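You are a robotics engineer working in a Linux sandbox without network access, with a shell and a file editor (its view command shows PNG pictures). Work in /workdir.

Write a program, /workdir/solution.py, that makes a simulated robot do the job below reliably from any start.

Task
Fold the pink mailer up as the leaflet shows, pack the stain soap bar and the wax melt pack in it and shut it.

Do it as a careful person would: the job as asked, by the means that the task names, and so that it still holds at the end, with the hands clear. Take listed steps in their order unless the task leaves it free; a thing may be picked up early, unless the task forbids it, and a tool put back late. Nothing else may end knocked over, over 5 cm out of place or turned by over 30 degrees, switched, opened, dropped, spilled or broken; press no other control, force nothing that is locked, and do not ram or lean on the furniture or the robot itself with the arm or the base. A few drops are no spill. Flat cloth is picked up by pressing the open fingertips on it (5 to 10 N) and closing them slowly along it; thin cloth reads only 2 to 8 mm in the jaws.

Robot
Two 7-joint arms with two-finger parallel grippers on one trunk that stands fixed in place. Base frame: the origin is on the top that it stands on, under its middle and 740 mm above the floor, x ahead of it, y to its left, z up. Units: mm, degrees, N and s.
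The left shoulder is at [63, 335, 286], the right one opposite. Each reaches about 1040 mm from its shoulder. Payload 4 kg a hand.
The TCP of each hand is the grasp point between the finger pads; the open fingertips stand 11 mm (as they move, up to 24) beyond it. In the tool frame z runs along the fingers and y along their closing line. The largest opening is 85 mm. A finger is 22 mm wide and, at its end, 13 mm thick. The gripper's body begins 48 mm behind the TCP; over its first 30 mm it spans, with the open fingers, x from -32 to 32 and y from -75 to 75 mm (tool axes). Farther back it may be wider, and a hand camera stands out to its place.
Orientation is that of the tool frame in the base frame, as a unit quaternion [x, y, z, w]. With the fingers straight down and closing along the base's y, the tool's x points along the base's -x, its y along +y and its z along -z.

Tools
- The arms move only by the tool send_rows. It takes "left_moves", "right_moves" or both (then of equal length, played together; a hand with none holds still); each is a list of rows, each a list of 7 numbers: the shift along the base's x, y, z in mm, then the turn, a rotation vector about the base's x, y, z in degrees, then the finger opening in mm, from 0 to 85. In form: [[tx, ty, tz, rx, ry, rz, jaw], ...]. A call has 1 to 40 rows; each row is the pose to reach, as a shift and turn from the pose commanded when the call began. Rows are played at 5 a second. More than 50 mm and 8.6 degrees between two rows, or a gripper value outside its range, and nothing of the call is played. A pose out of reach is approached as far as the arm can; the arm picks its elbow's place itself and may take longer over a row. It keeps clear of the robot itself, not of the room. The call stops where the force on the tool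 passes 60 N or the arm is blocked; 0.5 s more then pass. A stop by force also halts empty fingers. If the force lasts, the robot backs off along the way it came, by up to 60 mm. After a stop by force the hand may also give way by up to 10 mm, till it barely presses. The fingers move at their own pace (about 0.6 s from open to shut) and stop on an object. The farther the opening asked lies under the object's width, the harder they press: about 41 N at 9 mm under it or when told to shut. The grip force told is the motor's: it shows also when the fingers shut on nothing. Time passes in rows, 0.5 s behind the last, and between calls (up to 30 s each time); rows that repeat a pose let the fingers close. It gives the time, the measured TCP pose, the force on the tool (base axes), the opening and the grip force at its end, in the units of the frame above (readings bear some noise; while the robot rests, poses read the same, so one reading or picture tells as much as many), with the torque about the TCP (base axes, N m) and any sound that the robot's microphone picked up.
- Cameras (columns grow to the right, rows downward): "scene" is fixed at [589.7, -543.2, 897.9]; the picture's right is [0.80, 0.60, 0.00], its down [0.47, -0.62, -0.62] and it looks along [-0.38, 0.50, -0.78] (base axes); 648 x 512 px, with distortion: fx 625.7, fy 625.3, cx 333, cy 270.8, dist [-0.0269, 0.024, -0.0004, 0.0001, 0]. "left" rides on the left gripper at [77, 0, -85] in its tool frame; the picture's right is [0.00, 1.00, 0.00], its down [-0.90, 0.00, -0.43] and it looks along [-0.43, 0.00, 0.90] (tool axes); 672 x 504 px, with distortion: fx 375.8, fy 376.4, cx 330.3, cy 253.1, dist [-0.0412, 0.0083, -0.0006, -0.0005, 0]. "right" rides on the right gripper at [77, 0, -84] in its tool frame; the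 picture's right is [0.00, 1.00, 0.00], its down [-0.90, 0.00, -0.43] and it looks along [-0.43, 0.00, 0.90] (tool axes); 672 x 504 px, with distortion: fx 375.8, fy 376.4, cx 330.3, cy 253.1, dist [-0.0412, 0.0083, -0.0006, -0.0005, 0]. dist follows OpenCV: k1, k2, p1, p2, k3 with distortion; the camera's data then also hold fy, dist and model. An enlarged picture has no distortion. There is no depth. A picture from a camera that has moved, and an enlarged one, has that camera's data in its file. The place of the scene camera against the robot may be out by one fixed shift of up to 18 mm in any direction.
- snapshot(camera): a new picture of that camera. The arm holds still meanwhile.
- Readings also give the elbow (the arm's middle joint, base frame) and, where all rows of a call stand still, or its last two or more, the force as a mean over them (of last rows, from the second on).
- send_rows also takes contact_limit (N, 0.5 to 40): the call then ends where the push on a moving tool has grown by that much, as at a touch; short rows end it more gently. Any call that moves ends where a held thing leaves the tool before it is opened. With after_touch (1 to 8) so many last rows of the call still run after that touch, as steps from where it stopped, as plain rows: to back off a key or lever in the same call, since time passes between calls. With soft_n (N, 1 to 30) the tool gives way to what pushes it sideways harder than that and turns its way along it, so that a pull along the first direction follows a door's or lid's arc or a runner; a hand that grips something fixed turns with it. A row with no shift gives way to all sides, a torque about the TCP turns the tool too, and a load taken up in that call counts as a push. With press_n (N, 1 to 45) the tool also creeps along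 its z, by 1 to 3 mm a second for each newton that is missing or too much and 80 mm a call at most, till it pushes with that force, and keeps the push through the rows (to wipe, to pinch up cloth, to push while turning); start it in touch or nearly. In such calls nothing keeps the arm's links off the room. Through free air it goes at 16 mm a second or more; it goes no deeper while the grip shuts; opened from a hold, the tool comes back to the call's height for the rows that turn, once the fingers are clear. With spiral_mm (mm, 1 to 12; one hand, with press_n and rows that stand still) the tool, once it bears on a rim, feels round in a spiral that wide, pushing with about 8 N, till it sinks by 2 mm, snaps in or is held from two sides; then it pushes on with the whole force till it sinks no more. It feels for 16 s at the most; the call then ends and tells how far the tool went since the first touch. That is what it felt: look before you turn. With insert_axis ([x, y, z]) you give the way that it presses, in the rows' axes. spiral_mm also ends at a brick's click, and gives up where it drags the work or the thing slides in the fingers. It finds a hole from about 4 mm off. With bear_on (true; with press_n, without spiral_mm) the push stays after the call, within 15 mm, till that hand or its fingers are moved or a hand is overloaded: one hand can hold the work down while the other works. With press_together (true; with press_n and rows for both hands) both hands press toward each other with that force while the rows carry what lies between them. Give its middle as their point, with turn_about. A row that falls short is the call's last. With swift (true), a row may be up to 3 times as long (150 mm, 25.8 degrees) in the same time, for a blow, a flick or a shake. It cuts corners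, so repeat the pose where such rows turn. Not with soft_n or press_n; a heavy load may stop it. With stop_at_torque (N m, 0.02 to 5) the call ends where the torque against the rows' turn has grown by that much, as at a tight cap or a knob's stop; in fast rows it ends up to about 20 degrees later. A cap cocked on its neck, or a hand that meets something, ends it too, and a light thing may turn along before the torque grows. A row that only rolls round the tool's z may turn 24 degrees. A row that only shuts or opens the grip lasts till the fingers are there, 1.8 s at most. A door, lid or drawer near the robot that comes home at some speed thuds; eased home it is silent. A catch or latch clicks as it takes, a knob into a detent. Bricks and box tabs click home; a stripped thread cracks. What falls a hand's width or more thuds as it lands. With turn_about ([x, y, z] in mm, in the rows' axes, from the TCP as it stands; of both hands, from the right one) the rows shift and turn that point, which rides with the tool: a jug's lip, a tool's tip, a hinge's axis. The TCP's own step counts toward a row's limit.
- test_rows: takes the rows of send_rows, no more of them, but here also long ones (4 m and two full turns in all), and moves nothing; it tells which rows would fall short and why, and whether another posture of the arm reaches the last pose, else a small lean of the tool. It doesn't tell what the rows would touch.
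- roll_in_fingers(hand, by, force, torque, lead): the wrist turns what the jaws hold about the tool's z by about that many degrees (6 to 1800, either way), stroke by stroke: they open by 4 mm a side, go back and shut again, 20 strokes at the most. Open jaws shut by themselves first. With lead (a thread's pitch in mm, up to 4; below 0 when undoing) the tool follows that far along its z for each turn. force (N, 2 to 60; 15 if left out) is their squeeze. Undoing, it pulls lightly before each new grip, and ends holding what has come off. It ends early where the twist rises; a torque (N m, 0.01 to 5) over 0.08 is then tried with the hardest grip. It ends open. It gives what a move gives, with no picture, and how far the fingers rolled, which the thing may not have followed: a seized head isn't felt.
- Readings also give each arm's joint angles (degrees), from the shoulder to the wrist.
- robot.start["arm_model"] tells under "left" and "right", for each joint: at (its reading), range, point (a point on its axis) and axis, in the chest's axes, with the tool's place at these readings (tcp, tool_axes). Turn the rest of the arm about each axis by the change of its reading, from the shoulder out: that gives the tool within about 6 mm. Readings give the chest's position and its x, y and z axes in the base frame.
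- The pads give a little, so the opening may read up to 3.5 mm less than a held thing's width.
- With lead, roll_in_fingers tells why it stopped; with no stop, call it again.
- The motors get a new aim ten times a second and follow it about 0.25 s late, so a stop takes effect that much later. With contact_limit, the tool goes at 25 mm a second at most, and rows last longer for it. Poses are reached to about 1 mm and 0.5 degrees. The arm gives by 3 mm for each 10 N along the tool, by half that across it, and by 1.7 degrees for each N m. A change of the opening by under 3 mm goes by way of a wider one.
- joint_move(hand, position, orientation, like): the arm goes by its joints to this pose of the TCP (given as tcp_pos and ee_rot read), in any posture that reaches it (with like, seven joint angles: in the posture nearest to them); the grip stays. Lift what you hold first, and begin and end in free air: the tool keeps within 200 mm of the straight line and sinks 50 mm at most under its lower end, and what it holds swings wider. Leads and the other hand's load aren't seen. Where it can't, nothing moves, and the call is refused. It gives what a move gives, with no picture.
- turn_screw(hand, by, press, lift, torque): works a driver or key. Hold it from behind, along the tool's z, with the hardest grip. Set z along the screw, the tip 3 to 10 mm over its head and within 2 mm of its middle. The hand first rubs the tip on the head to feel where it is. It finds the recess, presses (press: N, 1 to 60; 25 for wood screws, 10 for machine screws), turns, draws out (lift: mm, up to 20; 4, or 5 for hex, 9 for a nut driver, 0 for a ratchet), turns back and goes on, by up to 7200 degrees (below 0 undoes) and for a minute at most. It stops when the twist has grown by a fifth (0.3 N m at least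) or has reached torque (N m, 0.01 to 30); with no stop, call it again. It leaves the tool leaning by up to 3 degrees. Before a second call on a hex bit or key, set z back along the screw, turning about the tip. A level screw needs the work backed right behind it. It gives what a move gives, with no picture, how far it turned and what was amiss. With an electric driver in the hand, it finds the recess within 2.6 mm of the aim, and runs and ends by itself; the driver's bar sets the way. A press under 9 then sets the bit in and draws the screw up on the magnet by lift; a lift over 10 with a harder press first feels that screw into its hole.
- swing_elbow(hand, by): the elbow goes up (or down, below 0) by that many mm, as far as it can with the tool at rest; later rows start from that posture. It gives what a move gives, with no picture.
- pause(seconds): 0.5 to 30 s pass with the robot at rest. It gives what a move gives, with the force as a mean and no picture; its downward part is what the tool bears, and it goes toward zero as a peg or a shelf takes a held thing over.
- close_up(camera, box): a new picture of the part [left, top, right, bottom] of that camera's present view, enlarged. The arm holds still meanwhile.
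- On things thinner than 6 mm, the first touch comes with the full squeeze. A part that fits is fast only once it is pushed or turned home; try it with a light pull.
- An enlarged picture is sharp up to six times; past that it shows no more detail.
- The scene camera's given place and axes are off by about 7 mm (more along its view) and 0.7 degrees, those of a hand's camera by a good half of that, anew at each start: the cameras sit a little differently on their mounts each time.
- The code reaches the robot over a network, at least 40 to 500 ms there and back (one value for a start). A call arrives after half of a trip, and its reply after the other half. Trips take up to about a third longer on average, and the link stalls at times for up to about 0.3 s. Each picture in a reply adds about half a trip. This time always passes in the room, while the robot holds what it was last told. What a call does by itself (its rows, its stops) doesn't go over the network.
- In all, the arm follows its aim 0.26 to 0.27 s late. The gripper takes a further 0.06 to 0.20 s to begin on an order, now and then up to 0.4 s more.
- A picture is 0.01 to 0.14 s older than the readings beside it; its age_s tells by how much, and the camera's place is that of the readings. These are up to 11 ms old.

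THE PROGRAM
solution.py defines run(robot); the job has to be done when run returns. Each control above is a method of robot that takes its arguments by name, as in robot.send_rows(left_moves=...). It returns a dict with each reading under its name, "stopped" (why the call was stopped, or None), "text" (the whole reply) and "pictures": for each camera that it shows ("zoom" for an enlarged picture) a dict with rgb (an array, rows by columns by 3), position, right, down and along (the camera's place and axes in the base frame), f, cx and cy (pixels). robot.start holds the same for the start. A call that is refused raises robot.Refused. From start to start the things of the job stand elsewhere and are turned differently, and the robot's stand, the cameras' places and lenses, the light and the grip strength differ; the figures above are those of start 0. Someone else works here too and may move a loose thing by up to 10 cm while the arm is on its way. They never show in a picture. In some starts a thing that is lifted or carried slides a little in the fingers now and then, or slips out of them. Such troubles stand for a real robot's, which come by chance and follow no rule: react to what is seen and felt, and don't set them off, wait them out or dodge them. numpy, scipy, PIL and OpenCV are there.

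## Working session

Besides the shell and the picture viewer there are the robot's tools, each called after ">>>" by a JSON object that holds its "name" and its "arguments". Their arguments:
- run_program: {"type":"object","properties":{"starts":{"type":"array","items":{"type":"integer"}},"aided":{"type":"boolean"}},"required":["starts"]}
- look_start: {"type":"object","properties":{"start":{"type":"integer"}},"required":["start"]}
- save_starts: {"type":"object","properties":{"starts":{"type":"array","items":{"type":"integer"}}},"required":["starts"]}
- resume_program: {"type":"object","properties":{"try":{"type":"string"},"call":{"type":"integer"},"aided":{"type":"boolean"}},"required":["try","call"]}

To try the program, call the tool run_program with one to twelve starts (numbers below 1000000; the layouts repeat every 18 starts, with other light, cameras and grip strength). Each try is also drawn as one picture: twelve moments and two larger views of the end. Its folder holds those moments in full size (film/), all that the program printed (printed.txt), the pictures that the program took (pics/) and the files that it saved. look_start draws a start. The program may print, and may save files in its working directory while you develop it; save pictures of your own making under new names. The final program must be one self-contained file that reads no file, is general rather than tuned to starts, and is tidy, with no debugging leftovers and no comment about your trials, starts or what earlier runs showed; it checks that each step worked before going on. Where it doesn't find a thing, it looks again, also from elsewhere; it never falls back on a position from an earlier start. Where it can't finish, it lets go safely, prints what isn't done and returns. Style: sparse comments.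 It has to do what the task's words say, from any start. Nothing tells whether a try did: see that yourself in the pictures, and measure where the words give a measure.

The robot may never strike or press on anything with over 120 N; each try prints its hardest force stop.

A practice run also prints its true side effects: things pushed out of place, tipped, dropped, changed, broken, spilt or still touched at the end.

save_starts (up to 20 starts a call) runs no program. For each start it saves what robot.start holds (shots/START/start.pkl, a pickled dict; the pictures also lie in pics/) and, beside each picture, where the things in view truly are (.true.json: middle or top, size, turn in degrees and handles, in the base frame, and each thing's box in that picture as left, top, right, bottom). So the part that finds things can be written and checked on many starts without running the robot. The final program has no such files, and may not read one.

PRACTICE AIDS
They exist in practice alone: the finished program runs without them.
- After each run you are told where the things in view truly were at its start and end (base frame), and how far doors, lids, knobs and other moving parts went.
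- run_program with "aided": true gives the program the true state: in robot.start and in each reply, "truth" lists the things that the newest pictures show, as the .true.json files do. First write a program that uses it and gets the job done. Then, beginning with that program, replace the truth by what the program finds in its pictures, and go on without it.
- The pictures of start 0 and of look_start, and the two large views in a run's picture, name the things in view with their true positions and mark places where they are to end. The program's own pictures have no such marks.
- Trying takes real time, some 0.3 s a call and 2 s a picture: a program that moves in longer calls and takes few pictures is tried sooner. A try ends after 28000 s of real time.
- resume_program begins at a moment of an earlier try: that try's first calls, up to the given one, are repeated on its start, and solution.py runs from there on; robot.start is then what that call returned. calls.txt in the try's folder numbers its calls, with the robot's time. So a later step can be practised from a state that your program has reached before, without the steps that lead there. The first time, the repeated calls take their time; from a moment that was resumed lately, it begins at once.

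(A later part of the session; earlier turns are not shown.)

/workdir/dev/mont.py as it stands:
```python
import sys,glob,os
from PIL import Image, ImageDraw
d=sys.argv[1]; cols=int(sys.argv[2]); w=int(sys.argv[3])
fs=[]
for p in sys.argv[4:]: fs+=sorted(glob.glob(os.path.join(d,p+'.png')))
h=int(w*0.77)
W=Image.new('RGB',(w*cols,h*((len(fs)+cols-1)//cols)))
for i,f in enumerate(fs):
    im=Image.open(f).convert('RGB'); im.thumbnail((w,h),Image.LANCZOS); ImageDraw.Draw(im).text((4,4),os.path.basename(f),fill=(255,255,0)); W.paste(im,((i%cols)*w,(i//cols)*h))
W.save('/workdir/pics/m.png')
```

```bash
cd /workdir; ls dev; cat mk.sh rl.sh last.sh
```

```text
base.py
core.py
dbg.py
e1.py
e10.py
e11.py
e12.py
e13.py
e14.py
e15.py
e16.py
e2.py
e3.py
e4.py
e5.py
e6.py
e7.py
e8.py
e9.py
lib.py
maps.py
model.py
mont.py
ops.py
rect.py
sc10.py
#!/bin/bash
cd /workdir; for f in "$@"; do cat dev/$f.py; echo; echo; done > solution.py; python3 -m py_compile solution.py
#!/bin/bash
cd /workdir; D=$(./last.sh); echo $D $(tail -1 $D/calls.txt); cut -c1-${2:-170} $D/log.txt | sed 's/ q\[[^]]*\]//'; python3 dev/mont.py $D ${1:-3} 480 'a?'
#!/bin/bash
ls -d /workdir/runs/* | sort | tail -${1:-1} | head -1
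```

```bash
cd /workdir; cat dev/core.py; cat dev/dbg.py; cat dev/ops.py
```

```text
import re

import cv2
import numpy as np
from scipy.spatial.transform import Rotation

HANDS = ("left", "right")
OTHER = {"left": "right", "right": "left"}
SIGN = {"left": 1, "right": -1}
SHOULDER = {h: np.array([62.0, 332.0 * SIGN[h], 286.0]) for h in HANDS}
UPPER_ARM, FOREARM, HAND = 420.8, 314.4, 309.5
DOWN = np.diag([1.0, -1.0, -1.0])
UP = np.array([0.0, 0.0, 1.0])


class Failed(Exception):
    pass


def wrap(a):
    return (a + 180.0) % 360.0 - 180.0


def cos(a):
    return np.cos(np.radians(a))


def sin(a):
    return np.sin(np.radians(a))


def bearing(v):
    return np.degrees(np.arctan2(v[1], v[0]))


def turn(vector):
    return Rotation.from_rotvec(vector, degrees=True).as_matrix()


def turn_of(matrix):
    return Rotation.from_matrix(matrix).as_rotvec(degrees=True)


def rotz(a):
    return turn([0, 0, a])


def tip_depth(jaw):
    """How far the fingertips stand beyond the TCP at this opening."""
    return 11 + 0.942 * (np.sqrt(57.15 ** 2 - (jaw / 2 - 5) ** 2) - 43.13)


def orient(heading, lean=(0, 0)):
    """A hand pointing down, its camera toward heading, its wrist leaning by lean (degrees along x and y)."""
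    return turn([-lean[1], lean[0], 0]) @ rotz(heading) @ DOWN


def heading_and_lean(R):
    up = -R[:, 2]
    lean = up[:2] * np.degrees(np.arccos(np.clip(up[2], -1, 1))) / max(np.hypot(*up[:2]), 1e-9)
    return -bearing(orient(0, lean).T @ R[:, 0]), lean


def wrist(hand, p, R):
    return p - HAND * R[:, 2] - SHOULDER[hand]


def posture(hand, p, R):
    """The joint angles of this pose with the elbow straight up."""
    w = wrist(hand, p, R)
    d, azimuth = np.linalg.norm(w), bearing(w)

    def corner(a, b, c):
        return np.degrees(np.arccos(np.clip((a * a + b * b - c * c) / (2 * a * b), -1, 1)))

    q2 = 90 - bearing([np.hypot(*w[:2]), w[2]]) - corner(UPPER_ARM, d, FOREARM)
    q4 = 180 - corner(UPPER_ARM, FOREARM, d)
    q5, q6, q7 = Rotation.from_matrix((rotz(azimuth) @ turn([0, q2 + q4, 0])).T @ R).as_euler("ZYZ", degrees=True)
    if abs(q5) > 90:
        q5, q6, q7 = wrap(q5 + 180), -q6, q7 + 180
    s = SIGN[hand]
    return np.array([-s * azimuth, q2, 0, q4, s * q5, q6, s * wrap(q7 + 180)])


class Frame:
    """A place on the table; for the mailer u runs along its floor and v toward its lid."""

    def __init__(self, x, y, yaw):
        self.origin, self.yaw, self.axes = np.array([x, y, 0.0]), yaw, rotz(yaw)

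    def world(self, points):
        return np.asarray(points, float) @ self.axes.T + self.origin

    def local(self, points):
        return (np.asarray(points, float) - self.origin) @ self.axes

    def tip(self, point, heading, lean=(0, 0), jaw=0, shift=(0, 0)):
        """The pose that puts the fingertips' middle, or the spot shift (along u, v) from it, at this point."""
        R = self.axes @ orient(heading, lean)
        spot = self.axes @ turn([-lean[1], lean[0], 0]) @ [shift[0], shift[1], -tip_depth(jaw)]
        return self.world(point) - spot, R, jaw


TABLE = Frame(0, 0, 0)


def raised(pose, by):
    return pose[0] + by * UP, pose[1], pose[2]


class Arms:
    """Moves of the two hands through poses (position, rotation, opening)."""

    def __init__(self, robot):
        self.robot, self.state = robot, robot.start
        self.aim = {h: (*self.pose(h), float(np.clip(round(self.width(h)), 0, 85))) for h in HANDS}

    def call(self, name, **args):
        reply = getattr(self.robot, name)(**args)
        if "left_tcp_pos" in reply:
            self.state = reply
        return reply

    def pose(self, hand):
        return np.array(self.state[hand + "_tcp_pos"], float), Rotation.from_quat(self.state[hand + "_ee_rot"]).as_matrix()

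    def width(self, hand):
        return self.state[hand + "_grip_width"]

    def force(self, hand):
        return np.array(self.state.get(hand + "_mean force", self.state[hand + "_wrist_force"]), float)

    def rows(self, hand, poses, step):
        rows, (p0, R0, _) = [], self.aim[hand]
        for p1, R1, jaw in poses:
            twist = turn_of(R1 @ R0.T)
            n = int(np.ceil(max(np.linalg.norm(p1 - p0) / step, np.linalg.norm(twist) / 8.4, 1) - 1e-6))
            rows += [(p0 + (p1 - p0) * k / n, turn(twist * k / n) @ R0, jaw) for k in range(1, n + 1)]
            p0, R0 = p1, R1
        return rows

    def relative(self, hand, rows):
        p0, R0, _ = self.aim[hand]
        return [[*map(float, p - p0), *map(float, turn_of(R @ R0.T)), float(jaw)] for p, R, jaw in rows]

    def go(self, paths, step=25.0, rest=0, carrying=False, **options):
        """Plays the paths (hand: poses); gives why they were cut short, or None."""
        rows = {h: self.rows(h, poses, step) for h, poses in paths.items()}
        count = max(map(len, rows.values())) + rest
        rows = {h: r + r[-1:] * (count - len(r)) for h, r in rows.items()}
        first = restarts = 0
        while first < count:
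            part = {h: r[first:first + 40] for h, r in rows.items()}
            reply = self.call("send_rows", **{h + "_moves": self.relative(h, r) for h, r in part.items()}, **options)
            trouble = reply["stopped"] or ("out of reach" if "out of reach" in reply["text"] else None)
            for h, r in part.items():
                self.aim[h] = (*self.pose(h), r[-1][2]) if trouble or "press_n" in options else r[-1]
            row = re.search(r"stopped in row (\d+)", reply["text"])
            if trouble and row and "left the tool" in reply["text"] and not carrying and restarts < 6:
                left = {h: r[first + int(row[1]) - 1:] for h, r in rows.items()}
                rows = {h: self.rows(h, r, step + 1) for h, r in left.items()}
                first, restarts, count = 0, restarts + 1, max(map(len, rows.values()))
                rows = {h: r + r[-1:] * (count - len(r)) for h, r in rows.items()}
            elif trouble:
                return trouble
            else:
                first += 40
        return None

    def move(self, hand, *poses, **options):
        return self.go({hand: poses}, **options)

    def grip(self, hand, jaw):
        self.move(hand, (*self.aim[hand][:2], jaw), rest=1)
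        return self.width(hand)

    def route(self, hand, goal, height):
        """Up to this height, across with the wrist rolling the way its range allows, and down."""
        (p0, R0, jaw0), (p1, R1, jaw1) = self.aim[hand], goal
        (a0, lean0), (a1, lean1) = heading_and_lean(R0), heading_and_lean(R1)
        q = self.state[hand + "_joint angles"]
        expected = bearing(wrist(hand, p0, R0)) - SIGN[hand] * (q[6] + q[4] * cos(q[5]))
        a0 = expected + wrap(a0 - expected)
        outward = bearing(wrist(hand, p1, R1))
        a1 = outward + wrap(a1 - outward)
        top0, top1 = (p + max(0, height - p[2]) * UP for p in (p0, p1))
        n = int(np.ceil(max(np.linalg.norm(top1 - top0) / 45, (abs(a1 - a0) + np.linalg.norm(lean1 - lean0)) / 8.2, 1)))
        across = [(top0 + (top1 - top0) * t, orient(a0 + (a1 - a0) * t, lean0 + (lean1 - lean0) * t), jaw1)
                  for t in np.linspace(0, 1, n + 1)[1:]]
        return [(top0, R0, jaw0)] + across + [goal]

    def travel(self, goals, height):
        for _ in range(3):
            trouble = self.go({h: self.route(h, goal, height) for h, goal in goals.items()}, step=46)
            if not trouble:
                return
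        raise Failed(f"a hand could not get to its place ({trouble})")

    def bear(self, hand, pose, force=25):
        """Comes down on the card at this pose and keeps pressing."""
        self.move(hand, raised(pose, -force / 4), step=7)
        self.move(hand, self.aim[hand], rest=2, press_n=force, bear_on=True)

    def lift(self, hand, by=30):
        """Draws the hand back along its fingers and takes its aim from where it then rests."""
        p, R, jaw = self.aim[hand]
        self.move(hand, (p - by * R[:, 2], R, jaw), step=15, rest=1)
        self.aim[hand] = (*self.pose(hand), jaw)
import pickle
from PIL import Image


def project(pic, P):
    d = np.asarray(P, float) - pic["position"]
    z = d @ pic["along"]; x = d @ pic["right"] / z; y = d @ pic["down"] / z
    k = pic.get("dist")
    if k is not None:
        r2 = x * x + y * y; g = 1 + k[0] * r2 + k[1] * r2 * r2 + k[4] * r2 ** 3
        x, y = x * g + 2 * k[2] * x * y + k[3] * (r2 + 2 * x * x), y * g + k[2] * (r2 + 2 * y * y) + 2 * k[3] * x * y
    return np.stack([pic["f"] * x + pic["cx"], pic.get("fy", pic["f"]) * y + pic["cy"]], -1)


SHORT = {"front wall": "F", "back wall": "B", "left front ear": "lfe", "right front ear": "rfe", "left back ear": "lbe", "right back ear": "rbe",
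         "left outer wall": "lo", "right outer wall": "ro", "left wall top": "lt", "right wall top": "rt", "left inner wall": "li", "right inner wall": "ri",
         "left lid wing": "lw", "right lid wing": "rw", "lid": "L", "tuck flap": "T"}


class Dbg(Arms):
    def __init__(s, robot):
        s.log = open("log.txt", "w"); s.calls = 0; s.truth = robot.start.get("truth"); s.scene = robot.start["pictures"].get("scene") if "pictures" in robot.start else None
        s.last = {}; s.F = None
        super().__init__(robot)
    def say(s, *a):
        print(*a, file=s.log); s.log.flush()
    def call(s, name, **kw):
        r = super().call(name, **kw)
        if name != "test_rows": s.calls += 1
        if "truth" in r: s.truth = r["truth"]
        s.reply = r
        return r
    def go(s, paths, **kw):
        t = super().go(paths, **kw); r = s.state
        F = s.frame() if s.truth else TABLE
        for h, p in paths.items():
            pos, R = s.pose(h); tip = F.local(pos + R[:, 2] * tip_depth(min(85, s.width(h))))
            s.say(f"#{s.calls} t{r['clock']:.0f} {h[0]} tip{tip.round().astype(int).tolist()} e{((pos - p[-1][0]) @ F.axes).round(1).tolist()} F{(s.force(h) @ F.axes).round(1).tolist()} w{r[h+'_grip_width']} q{[round(a) for a in r[h+'_joint angles']]}".replace(", ", ","), s.changes())
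        extra = [l[:170] for l in r["text"].split("\n") if not l.startswith(("left_", "right_", "clock", "chest", "stops so far")) and "joints allow" not in l and l.strip()]
        if extra: s.say("   ", extra)
        return t
    def angles(s):
        return {SHORT.get(t["name"][12:], t["name"][12:]): t["now"] for t in s.truth or [] if "now" in t}
    def changes(s):
        a = s.angles(); c = {k: v for k, v in a.items() if abs(v - s.last.get(k, 0)) > 1.5}; s.last.update(c)
        return " ".join(f"{k}={v:.0f}" for k, v in c.items())
    def thing(s, name):
        return next((t for t in s.truth if t["name"] == name), None)
    def frame(s):
        t = {x["name"].replace("pink mailer ", ""): x for x in s.truth}
        if "pink mailer" not in t: return s.F or TABLE
        known = {"front wall": (0, -59), "back wall": (0, 59), "left outer wall": (-98, 0), "right outer wall": (98, 0)}
        c, yaw = np.array([*t["pink mailer"]["centre"][:2], 0.0]), t["pink mailer"]["yaw"]
        ax = [bearing(t[n]["axis"]) + d for n, d in (("back wall", 0), ("front wall", 180), ("left outer wall", -90), ("right outer wall", 90)) if n in t]
        if ax: yaw = yaw + 0.5 * np.mean(wrap(np.array(ax) - yaw))
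        cs = [c] + [np.array([*t[n]["pivot"][:2], 0]) - rotz(yaw) @ np.array([*k, 0]) for n, k in known.items() if n in t]
        s.F = Frame(*np.mean(cs, 0)[:2], yaw)
        return s.F
    def snap(s, cam, name=None, box=None):
        r = s.call("snapshot", camera=cam) if box is None else s.call("close_up", camera=cam, box=[int(b) for b in box])
        pic = r["pictures"][cam if box is None else "zoom"]
        if cam == "scene" and box is None: s.scene = pic
        if name:
            pickle.dump({"pic": pic, "truth": r.get("truth"), "r": {k: v for k, v in s.state.items() if k != "pictures"}}, open(name + ".pkl", "wb"))
            Image.fromarray(pic["rgb"]).save(name + ".png")
        return pic
    def show(s, name=None, cam="scene", half=280):
        if cam == "scene" and name:
            if s.scene is None or not s.thing("pink mailer"): s.snap("scene")
            c = s.frame().origin
            q = project(s.scene, c + [0, 0, 80]); k = s.scene["f"] / np.linalg.norm(s.scene["position"] - c) * half
            s.snap("scene", name, [max(0, q[0] - k), max(0, q[1] - k * .79), min(647, q[0] + k), min(511, q[1] + k * .79)])
        elif name: s.snap(cam, name)
        return s.status(name)
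    def status(s, name=""):
        F = s.frame()
        s.say("  ==", name, f"#{s.calls}", " ".join(f"{k}={v:.0f}" for k, v in s.angles().items() if abs(v) > 0.9), F.origin[:2].round(1), round(F.yaw, 1), "tilt", (s.thing("pink mailer") or {}).get("tilt"))
        return F
def carry(g, h, F, G, dyaw):
    p, R, jaw = g.aim[h]; pl, Rl = F.local(p), F.axes.T @ R
    n = int(np.ceil(max(abs(dyaw) / 5, np.linalg.norm(G.origin - F.origin) / 15)))
    path = []
    for t in np.linspace(0, 1, n + 1)[1:]:
        K = Frame(*(F.origin + (G.origin - F.origin) * t)[:2], F.yaw + dyaw * t)
        path.append((K.world(pl), K.axes @ Rl, jaw))
    g.move(h, *path, step=40)

def lift_edge(g, h, tip, length, overlap, angles, height):
    """tip(d, z): pose with the finger's front face d out from the crease"""
    g.travel({h: raised(tip(length + 8, 0), 14)}, height)
    g.move(h, tip(length + 8, -2), step=6)
    g.move(h, tip(length - overlap, -2), step=6)
    path = [tip(length - overlap, 3)]
    for th, over, below in angles:
        path.append(tip(length * cos(th) - over, length * sin(th) - below))
    g.move(h, *path, step=length / 6 + 2)

def mirrored(F, s, rows):
    return [F.tip([s * r[0], r[1], r[2]], r[3] if s > 0 else 180 - r[3], (s * r[4], r[5]), r[6] if len(r) > 6 else 0) for r in rows]

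FRONT=[(150,-100,60,-90,10,-24),(142,-92,14,-90,12,-26),(140,-60,14,-90,20,-24),(130,-36,14,-90,25,-17),(110,-20,14,-95,24,-10),(90,-17,13,-115,14,-4),(75,-22,13,-130,5,4)]
BACK=[(185,60,50,0,34,-24),(168,90,16,0,35,-24),(148,86,16,0,35,-24),(148,52,15,-15,30,-22),(130,33,15,-65,27,-22),(109,20,15,-90,24,-21),(89,17,14,-90,10,-21),(76,20,13,-90,2,-22)]
```

```bash
cd /workdir; cat dev/model.py; cat dev/e16.py; cat dev/e15.py
```

```text
"""Offline model: hand boxes vs card panels."""
import numpy as np
exec(open('/workdir/dev/core.py').read())
def mirror(P): return [(-u, v) for u, v in P]
def flipv(P): return [(u, -v) for u, v in P]
EAR = [(94.6, 62), (149, 62), (149, 102), (125, 116), (94.6, 117.5)]
WING = [(87.5, 124), (110, 135), (125, 151), (140, 170), (140, 211), (87.5, 229)]
PAN = {"floor": (None, None, None, [(-98, -59), (98, -59), (98, 59), (-98, 59)]),
       "F": ("floor", (0, -59), (-1, 0), [(-94.6, -59), (94.6, -59), (94.6, -121), (-94.6, -121)]),
       "B": ("floor", (0, 59), (1, 0), [(-94.6, 59), (94.6, 59), (94.6, 121), (-94.6, 121)]),
       "L": ("B", (0, 121), (1, 0), [(-87.5, 121), (87.5, 121), (87.5, 236), (-87.5, 236)]),
       "T": ("L", (0, 236), (1, 0), [(-82, 236), (82, 236), (82, 275), (76, 288), (64, 293), (-64, 293), (-76, 288), (-82, 275)])}
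for n, s in (("r", 1), ("l", -1)):
    m = (lambda P: P) if s > 0 else mirror
    PAN[n + "fe"] = ("F", (94.6 * s, 0), (0, -s), m(flipv(EAR)))
    PAN[n + "be"] = ("B", (94.6 * s, 0), (0, -s), m(EAR))
    PAN[n + "w"] = ("L", (87.5 * s, 0), (0, -s), m(WING))
    PAN[n + "o"] = ("floor", (98 * s, 0), (0, -s), m([(98, -60), (161, -60), (161, 60), (98, 60)]))
    PAN[n + "t"] = (n + "o", (161 * s, 0), (0, -s), m([(161, -58), (168, -58), (168, 58), (161, 58)]))
    PAN[n + "i"] = (n + "t", (168 * s, 0), (0, -s), m([(168, -56), (228, -53), (228, 53), (168, 56)]))
def transforms(ang):
    T = {}
    for n, (par, p, ax, _) in PAN.items():
        if par is None: T[n] = (np.eye(3), np.array([0, 0, 1.5])); continue
        R0, t0 = T[par]; R = turn(np.array([*ax, 0.0]) * ang.get(n, 0)); p = np.array([*p, 0.0])
        T[n] = (R0 @ R, R0 @ (p - R @ p) + t0)
    return T
def corners(ang):
    T = transforms(ang)
    return {n: np.c_[np.array(PAN[n][3], float), np.zeros(len(PAN[n][3]))] @ T[n][0].T + T[n][1] for n in PAN}
def poly_dist(Q, P):
    P = np.array(P, float); A, B = P, np.roll(P, -1, 0); E = B - A
    D = Q[:, None, :2] - A; t = np.clip((D * E).sum(-1) / (E * E).sum(-1), 0, 1)
    d = np.linalg.norm(D - t[..., None] * E, axis=-1).min(1)
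    cr = E[:, 0] * D[..., 1] - E[:, 1] * D[..., 0]
    d[(cr >= 0).all(1) | (cr <= 0).all(1)] = 0
    return np.hypot(d, Q[:, 2]) - 1.5
def hand_boxes(j):
    d = tip_depth(j); B = {}
    for s, n in ((1, "+"), (-1, "-")):
        B["pad" + n] = ((-11, 11), (s * j / 2, s * (j / 2 + 13)), (d - 37, d))
        B["link" + n] = ((-13.5, 13.5), (s * j / 2, s * (j / 2 + 30)), (d - 57, d - 37))
        B["inner" + n] = ((-19.5, 19.5), (s * max(0, j / 2 - 12), s * (j / 2 + 14)), (d - 62, d - 42))
        B["knuckle" + n] = ((-15, 15), (s * 52, s * 75), (-93, -36))
    B["body"] = ((-32, 32), (-45, 45), (-125, -48))
    B["plug"] = ((-65, -32), (-20, 20), (-115, -77))
    B["cube"] = ((58, 97), (-14, 14), (-108, -66))
    B["white"] = ((40, 86), (-45, 45), (-150, -123))
    return B
_c = {}
def hand_points(j, step=5):
    key = (round(j), step)
    if key not in _c:
        P, N = [], []
        for n, b in hand_boxes(j).items():
            st = step if n[:3] in ("pad", "lin") else step * 1.6
            ax = [np.linspace(lo, hi, int(abs(hi - lo) / st) + 2) for lo, hi in b]
            I = np.stack(np.meshgrid(*[np.arange(len(a)) for a in ax], indexing="ij"), -1).reshape(-1, 3)
            I = I[((I == 0) | (I == [len(a) - 1 for a in ax])).any(1)]
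            P.append(np.stack([ax[k][I[:, k]] for k in range(3)], 1)); N += [n] * len(I)
        a, z = np.meshgrid(np.arange(0, 360, 12), np.arange(-330, -110, 10))
        P.append(np.c_[46 * cos(a.ravel()), 46 * sin(a.ravel()), z.ravel()]); N += ["wrist"] * a.size
        _c[key] = np.vstack(P), np.array(N)
    return _c[key]
def clear(pose, ang, only=None, skip=()):
    """pose in the box frame -> {panel: (distance, hand part, point)}"""
    p, R, j = pose; P, N = hand_points(j); W = P @ R.T + p; out = {}
    for n, (Rn, tn) in transforms(ang).items():
        if n in skip or only and n not in only: continue
        d = poly_dist((W - tn) @ Rn, PAN[n][3]); k = d.argmin(); out[n] = (d[k], N[k], W[k])
    k = W[:, 2].argmin(); out["table"] = (W[k, 2], N[k], W[k])
    return out
def reach(hand, F, pose):
    p, R = F.world(pose[0]), F.axes @ pose[1]
    return np.linalg.norm(wrist(hand, p, R)), posture(hand, p, R)
def report(hand, F, pose, ang, lim=12):
    c = clear(pose, ang); d, q = reach(hand, F, pose)
    return f"d{d:.0f} q{q[4:].round().astype(int).tolist()} " + " ".join(f"{n}:{v[0]:.0f}{v[1]}@z{v[2][2]:.0f}" for n, v in c.items() if v[0] < lim and n not in ("floor", "ro", "rt", "ri", "lo", "lt", "li") or v[0] < 2)
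def interp(poses, step=8):
    out = [(0, poses[0])]
    for i, ((p0, R0, j0), (p1, R1, j1)) in enumerate(zip(poses, poses[1:])):
        tw = turn_of(R1 @ R0.T); n = int(max(np.linalg.norm(p1 - p0) / step, np.linalg.norm(tw) / 6, abs(j1 - j0) / 12, 1))
        out += [(i + k / n, (p0 + (p1 - p0) * k / n, turn(tw * k / n) @ R0, j0 + (j1 - j0) * k / n)) for k in range(1, n + 1)]
    return out
def children(n): return [n] + [c for k, v in PAN.items() if v[0] == n for c in children(k)]
def sim(hand, F, poses, ang, moving=None, lim=14, skip=()):
    """prints per way point the pushed angle and the least clearances since the one before"""
    ang = dict(ang); worst = {}; dmin = 999; mine = children(moving) if moving else []
    for t, pose in interp(poses):
        touch = ""
        for _ in range(60 if moving else 0):
            k, v = min(((k, v) for k, v in clear(pose, ang, only=mine).items() if k != "table"), key=lambda x: x[1][0])
            if v[0] > 0.5: break
            ang[moving] = ang.get(moving, 0) + 1.5; touch = f"{k}/{v[1]}@{v[2].round().astype(int).tolist()}"
        for k, v in clear(pose, ang, skip=mine + list(skip)).items():
            flat = k == "table" or abs(transforms(ang)[k][0][2, 2]) > .99 and transforms(ang)[k][1][2] < 5
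            if v[0] < min(worst.get(k, (lim,))[0], (2 if v[1][:3] == "pad" else 8) if flat else lim): worst[k] = v
        d, q = reach(hand, F, pose); dmin = min(dmin, d)
        if abs(t - round(t)) < 1e-6:
            print(int(round(t)), f"{ang.get(moving, 0):.0f}", touch, f"d{dmin:.0f} q{q[4:].round().astype(int).tolist()}", " ".join(f"{k}:{v[0]:.0f}{v[1]}" for k, v in worst.items()))
            worst = {}; dmin = 999
def tab(rows): return [TABLE.tip(r[:3], r[3], r[4:6], r[6] if len(r) > 6 else 0) for r in rows]
def run(robot):
    g = Dbg(robot); g.snap("scene")
    F = g.status()
    h, s = "left", 1
    Q = lambda v, z: F.tip([70, v, z], -90, (8, -5), 0, (0, 11))
    g.move(h, F.tip([215, -60, 90], -30), F.tip([180, -125, 80], -80), Q(-110, 80), Q(-105, 40))
    for v in (-70, -60, -56, -100):
        g.move(h, Q(v, 42), step=10)
    g.move(h, Q(-60, 42), step=40); g.move(h, Q(-75, 42), step=2)
    P = lambda u, v, z, lean=0: F.tip([u, v, z], 180, (0, lean))
    g.move(h, Q(-100, 120))
    g.travel({h: F.tip([70, 145, 250], -60)}, 290)
    g.move(h, F.tip([70, 145, 205], -60))
    for v in (75, 60, 45):
        g.move(h, F.tip([70, v, 215], -60), step=12)
    g.show("a0")
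    g.move(h, F.tip([70, 120, 215], -60), step=6)
    g.show("a1")
def run(robot):
    g = Dbg(robot); g.snap("scene")
    F = g.status()
    h, s = "left", 1
    P = mirrored(F, s, BACK)
    g.travel({h: mirrored(F, s, [(200, -20, 90, 0, 30, -24)])[0]}, 90)
    g.move(h, *P[:3])
    g.show("a0")
    for p in P[3:]: g.move(h, p, step=12)
    g.show("a1")
    g.move(h, *P[-2:3:-1], *mirrored(F, s, [(165, 10, 40, -90, 20, -20)]))
    g.show("a2")
    P = mirrored(F, s, FRONT)
    g.move(h, *mirrored(F, s, [(190, -50, 50, -90, 15, -22), (185, -100, 30, -90, 12, -24)]), P[1])
    for p in P[2:]: g.move(h, p, step=12)
    g.show("a3")
    g.move(h, *P[-2:2:-1], *mirrored(F, s, [(165, -20, 40, -90, 15, -15)]))
    g.show("a4")
```

View /workdir/pics/lf.png

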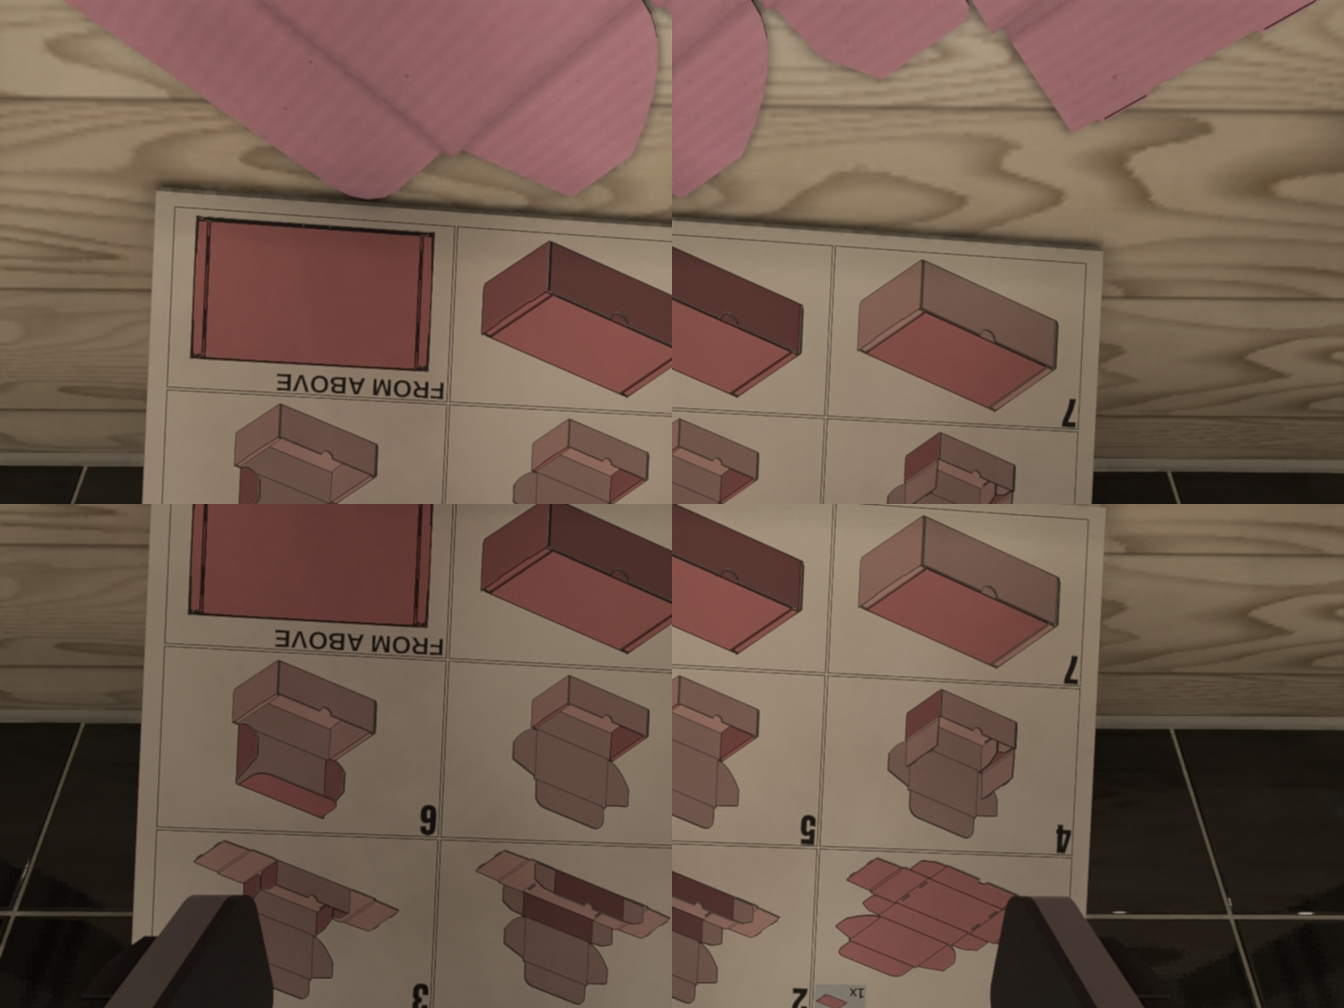

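```bash
cd /workdir; ./rl.sh 2; ls runs; python3 - <<'E'
import json
t=json.load(open('shots/10/pics/000_scene.true.json')) if False else None
E
ls shots/10 shots/10/pics
```

```text
/workdir/runs/029_start10 127 224.7 s close_up
  ==  #1 ri=37 rt=1 lfe=-3 F=61 lbe=-4 B=70 lt=-1 ro=36 rfe=70 rbe=70 [2.832e+02 2.000e-01] 90.0 tilt 0
#2 t201 l tip[70,-116,38] e[-0.3,-0.4,-0.7] F[0.4,0.2,0.2] w0.0 rfe=70 F=61 lfe=-3 lbe=-4 B=70 ro=36 L=8
#3 t203 l tip[70,-82,41] e[0.5,-0.7,-0.3] F[0.9,-1.2,0.9] w0.0 F=79 ri=37 rbe=70
#4 t204 l tip[70,-74,41] e[0.7,-2.7,0.4] F[1.0,-2.9,0.4] w0.0 rfe=73 F=87 ro=20
#5 t205 l tip[71,-71,41] e[0.9,-4.0,0.5] F[1.6,-4.5,0.5] w0.0 F=90 ro=8
#6 t206 l tip[70,-112,41] e[0.1,-0.7,0.3] F[0.1,0.0,0.4] w0.0 rfe=71 F=76 ro=22
#7 t208 l tip[70,-73,41] e[0.4,-2.3,0.5] F[-1.1,-3.7,0.5] w0.0 F=87 ro=16
#8 t210 l tip[69,-87,41] e[0.2,-0.7,-0.2] F[-1.0,0.2,0.2] w0.0 F=76 ro=21
#9 t212 l tip[70,-112,119] e[0.4,-0.7,-0.2] F[0.2,-0.1,1.0] w0.0 
#10 t215 l tip[70,146,250] e[0.4,0.8,0.1] F[-0.8,-0.1,0.4] w0.0 
#11 t216 l tip[69,144,203] e[0.1,-1.3,-1.5] F[0.4,0.0,-0.3] w0.0 
#12 t218 l tip[71,74,214] e[1.3,-1.0,-0.6] F[0.4,0.6,-0.5] w0.0 B=85
#13 t219 l tip[69,60,215] e[-0.0,-0.2,-0.4] F[0.4,0.0,-0.5] w0.0 L=11
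#14 t220 l tip[70,45,214] e[0.3,-0.5,-0.6] F[-0.2,0.4,0.6] w0.0 B=89 L=13
  == a0 #15 lbe=-4 lfe=-3 B=89 F=76 lt=-1 L=13 li=1 rfe=70 [283.2   1. ] 90.0 tilt 0
#16 t224 l tip[70,120,215] e[0.6,-0.4,-0.0] F[-0.4,0.6,0.2] w0.0 B=81 L=8
  == a1 #17 lfe=-3 F=76 lbe=-4 B=81 lt=-1 L=8 li=1 rfe=70 [283.2   1.2] 90.0 tilt 0
002_start1
003_start14
004_start1
005_start14
006_start14
007_start14
008_start14
009_start10
009_start15
009_start17
009_start2
009_start3
009_start5
010_start14
011_start10
012_start10
013_start11
014_start10
015_start10
016_start10
017_start10
018_start10
019_start10
020_start10
021_start10
022_start10
023_start10
024_start10
025_start10
026_start10
027_start10
028_start10
029_start10
shots/10:
pics
start.pkl

shots/10/pics:
000_left.json
000_left.png
000_left.true.json
000_right.json
000_right.png
000_right.true.json
000_scene.json
000_scene.png
000_scene.true.json
```

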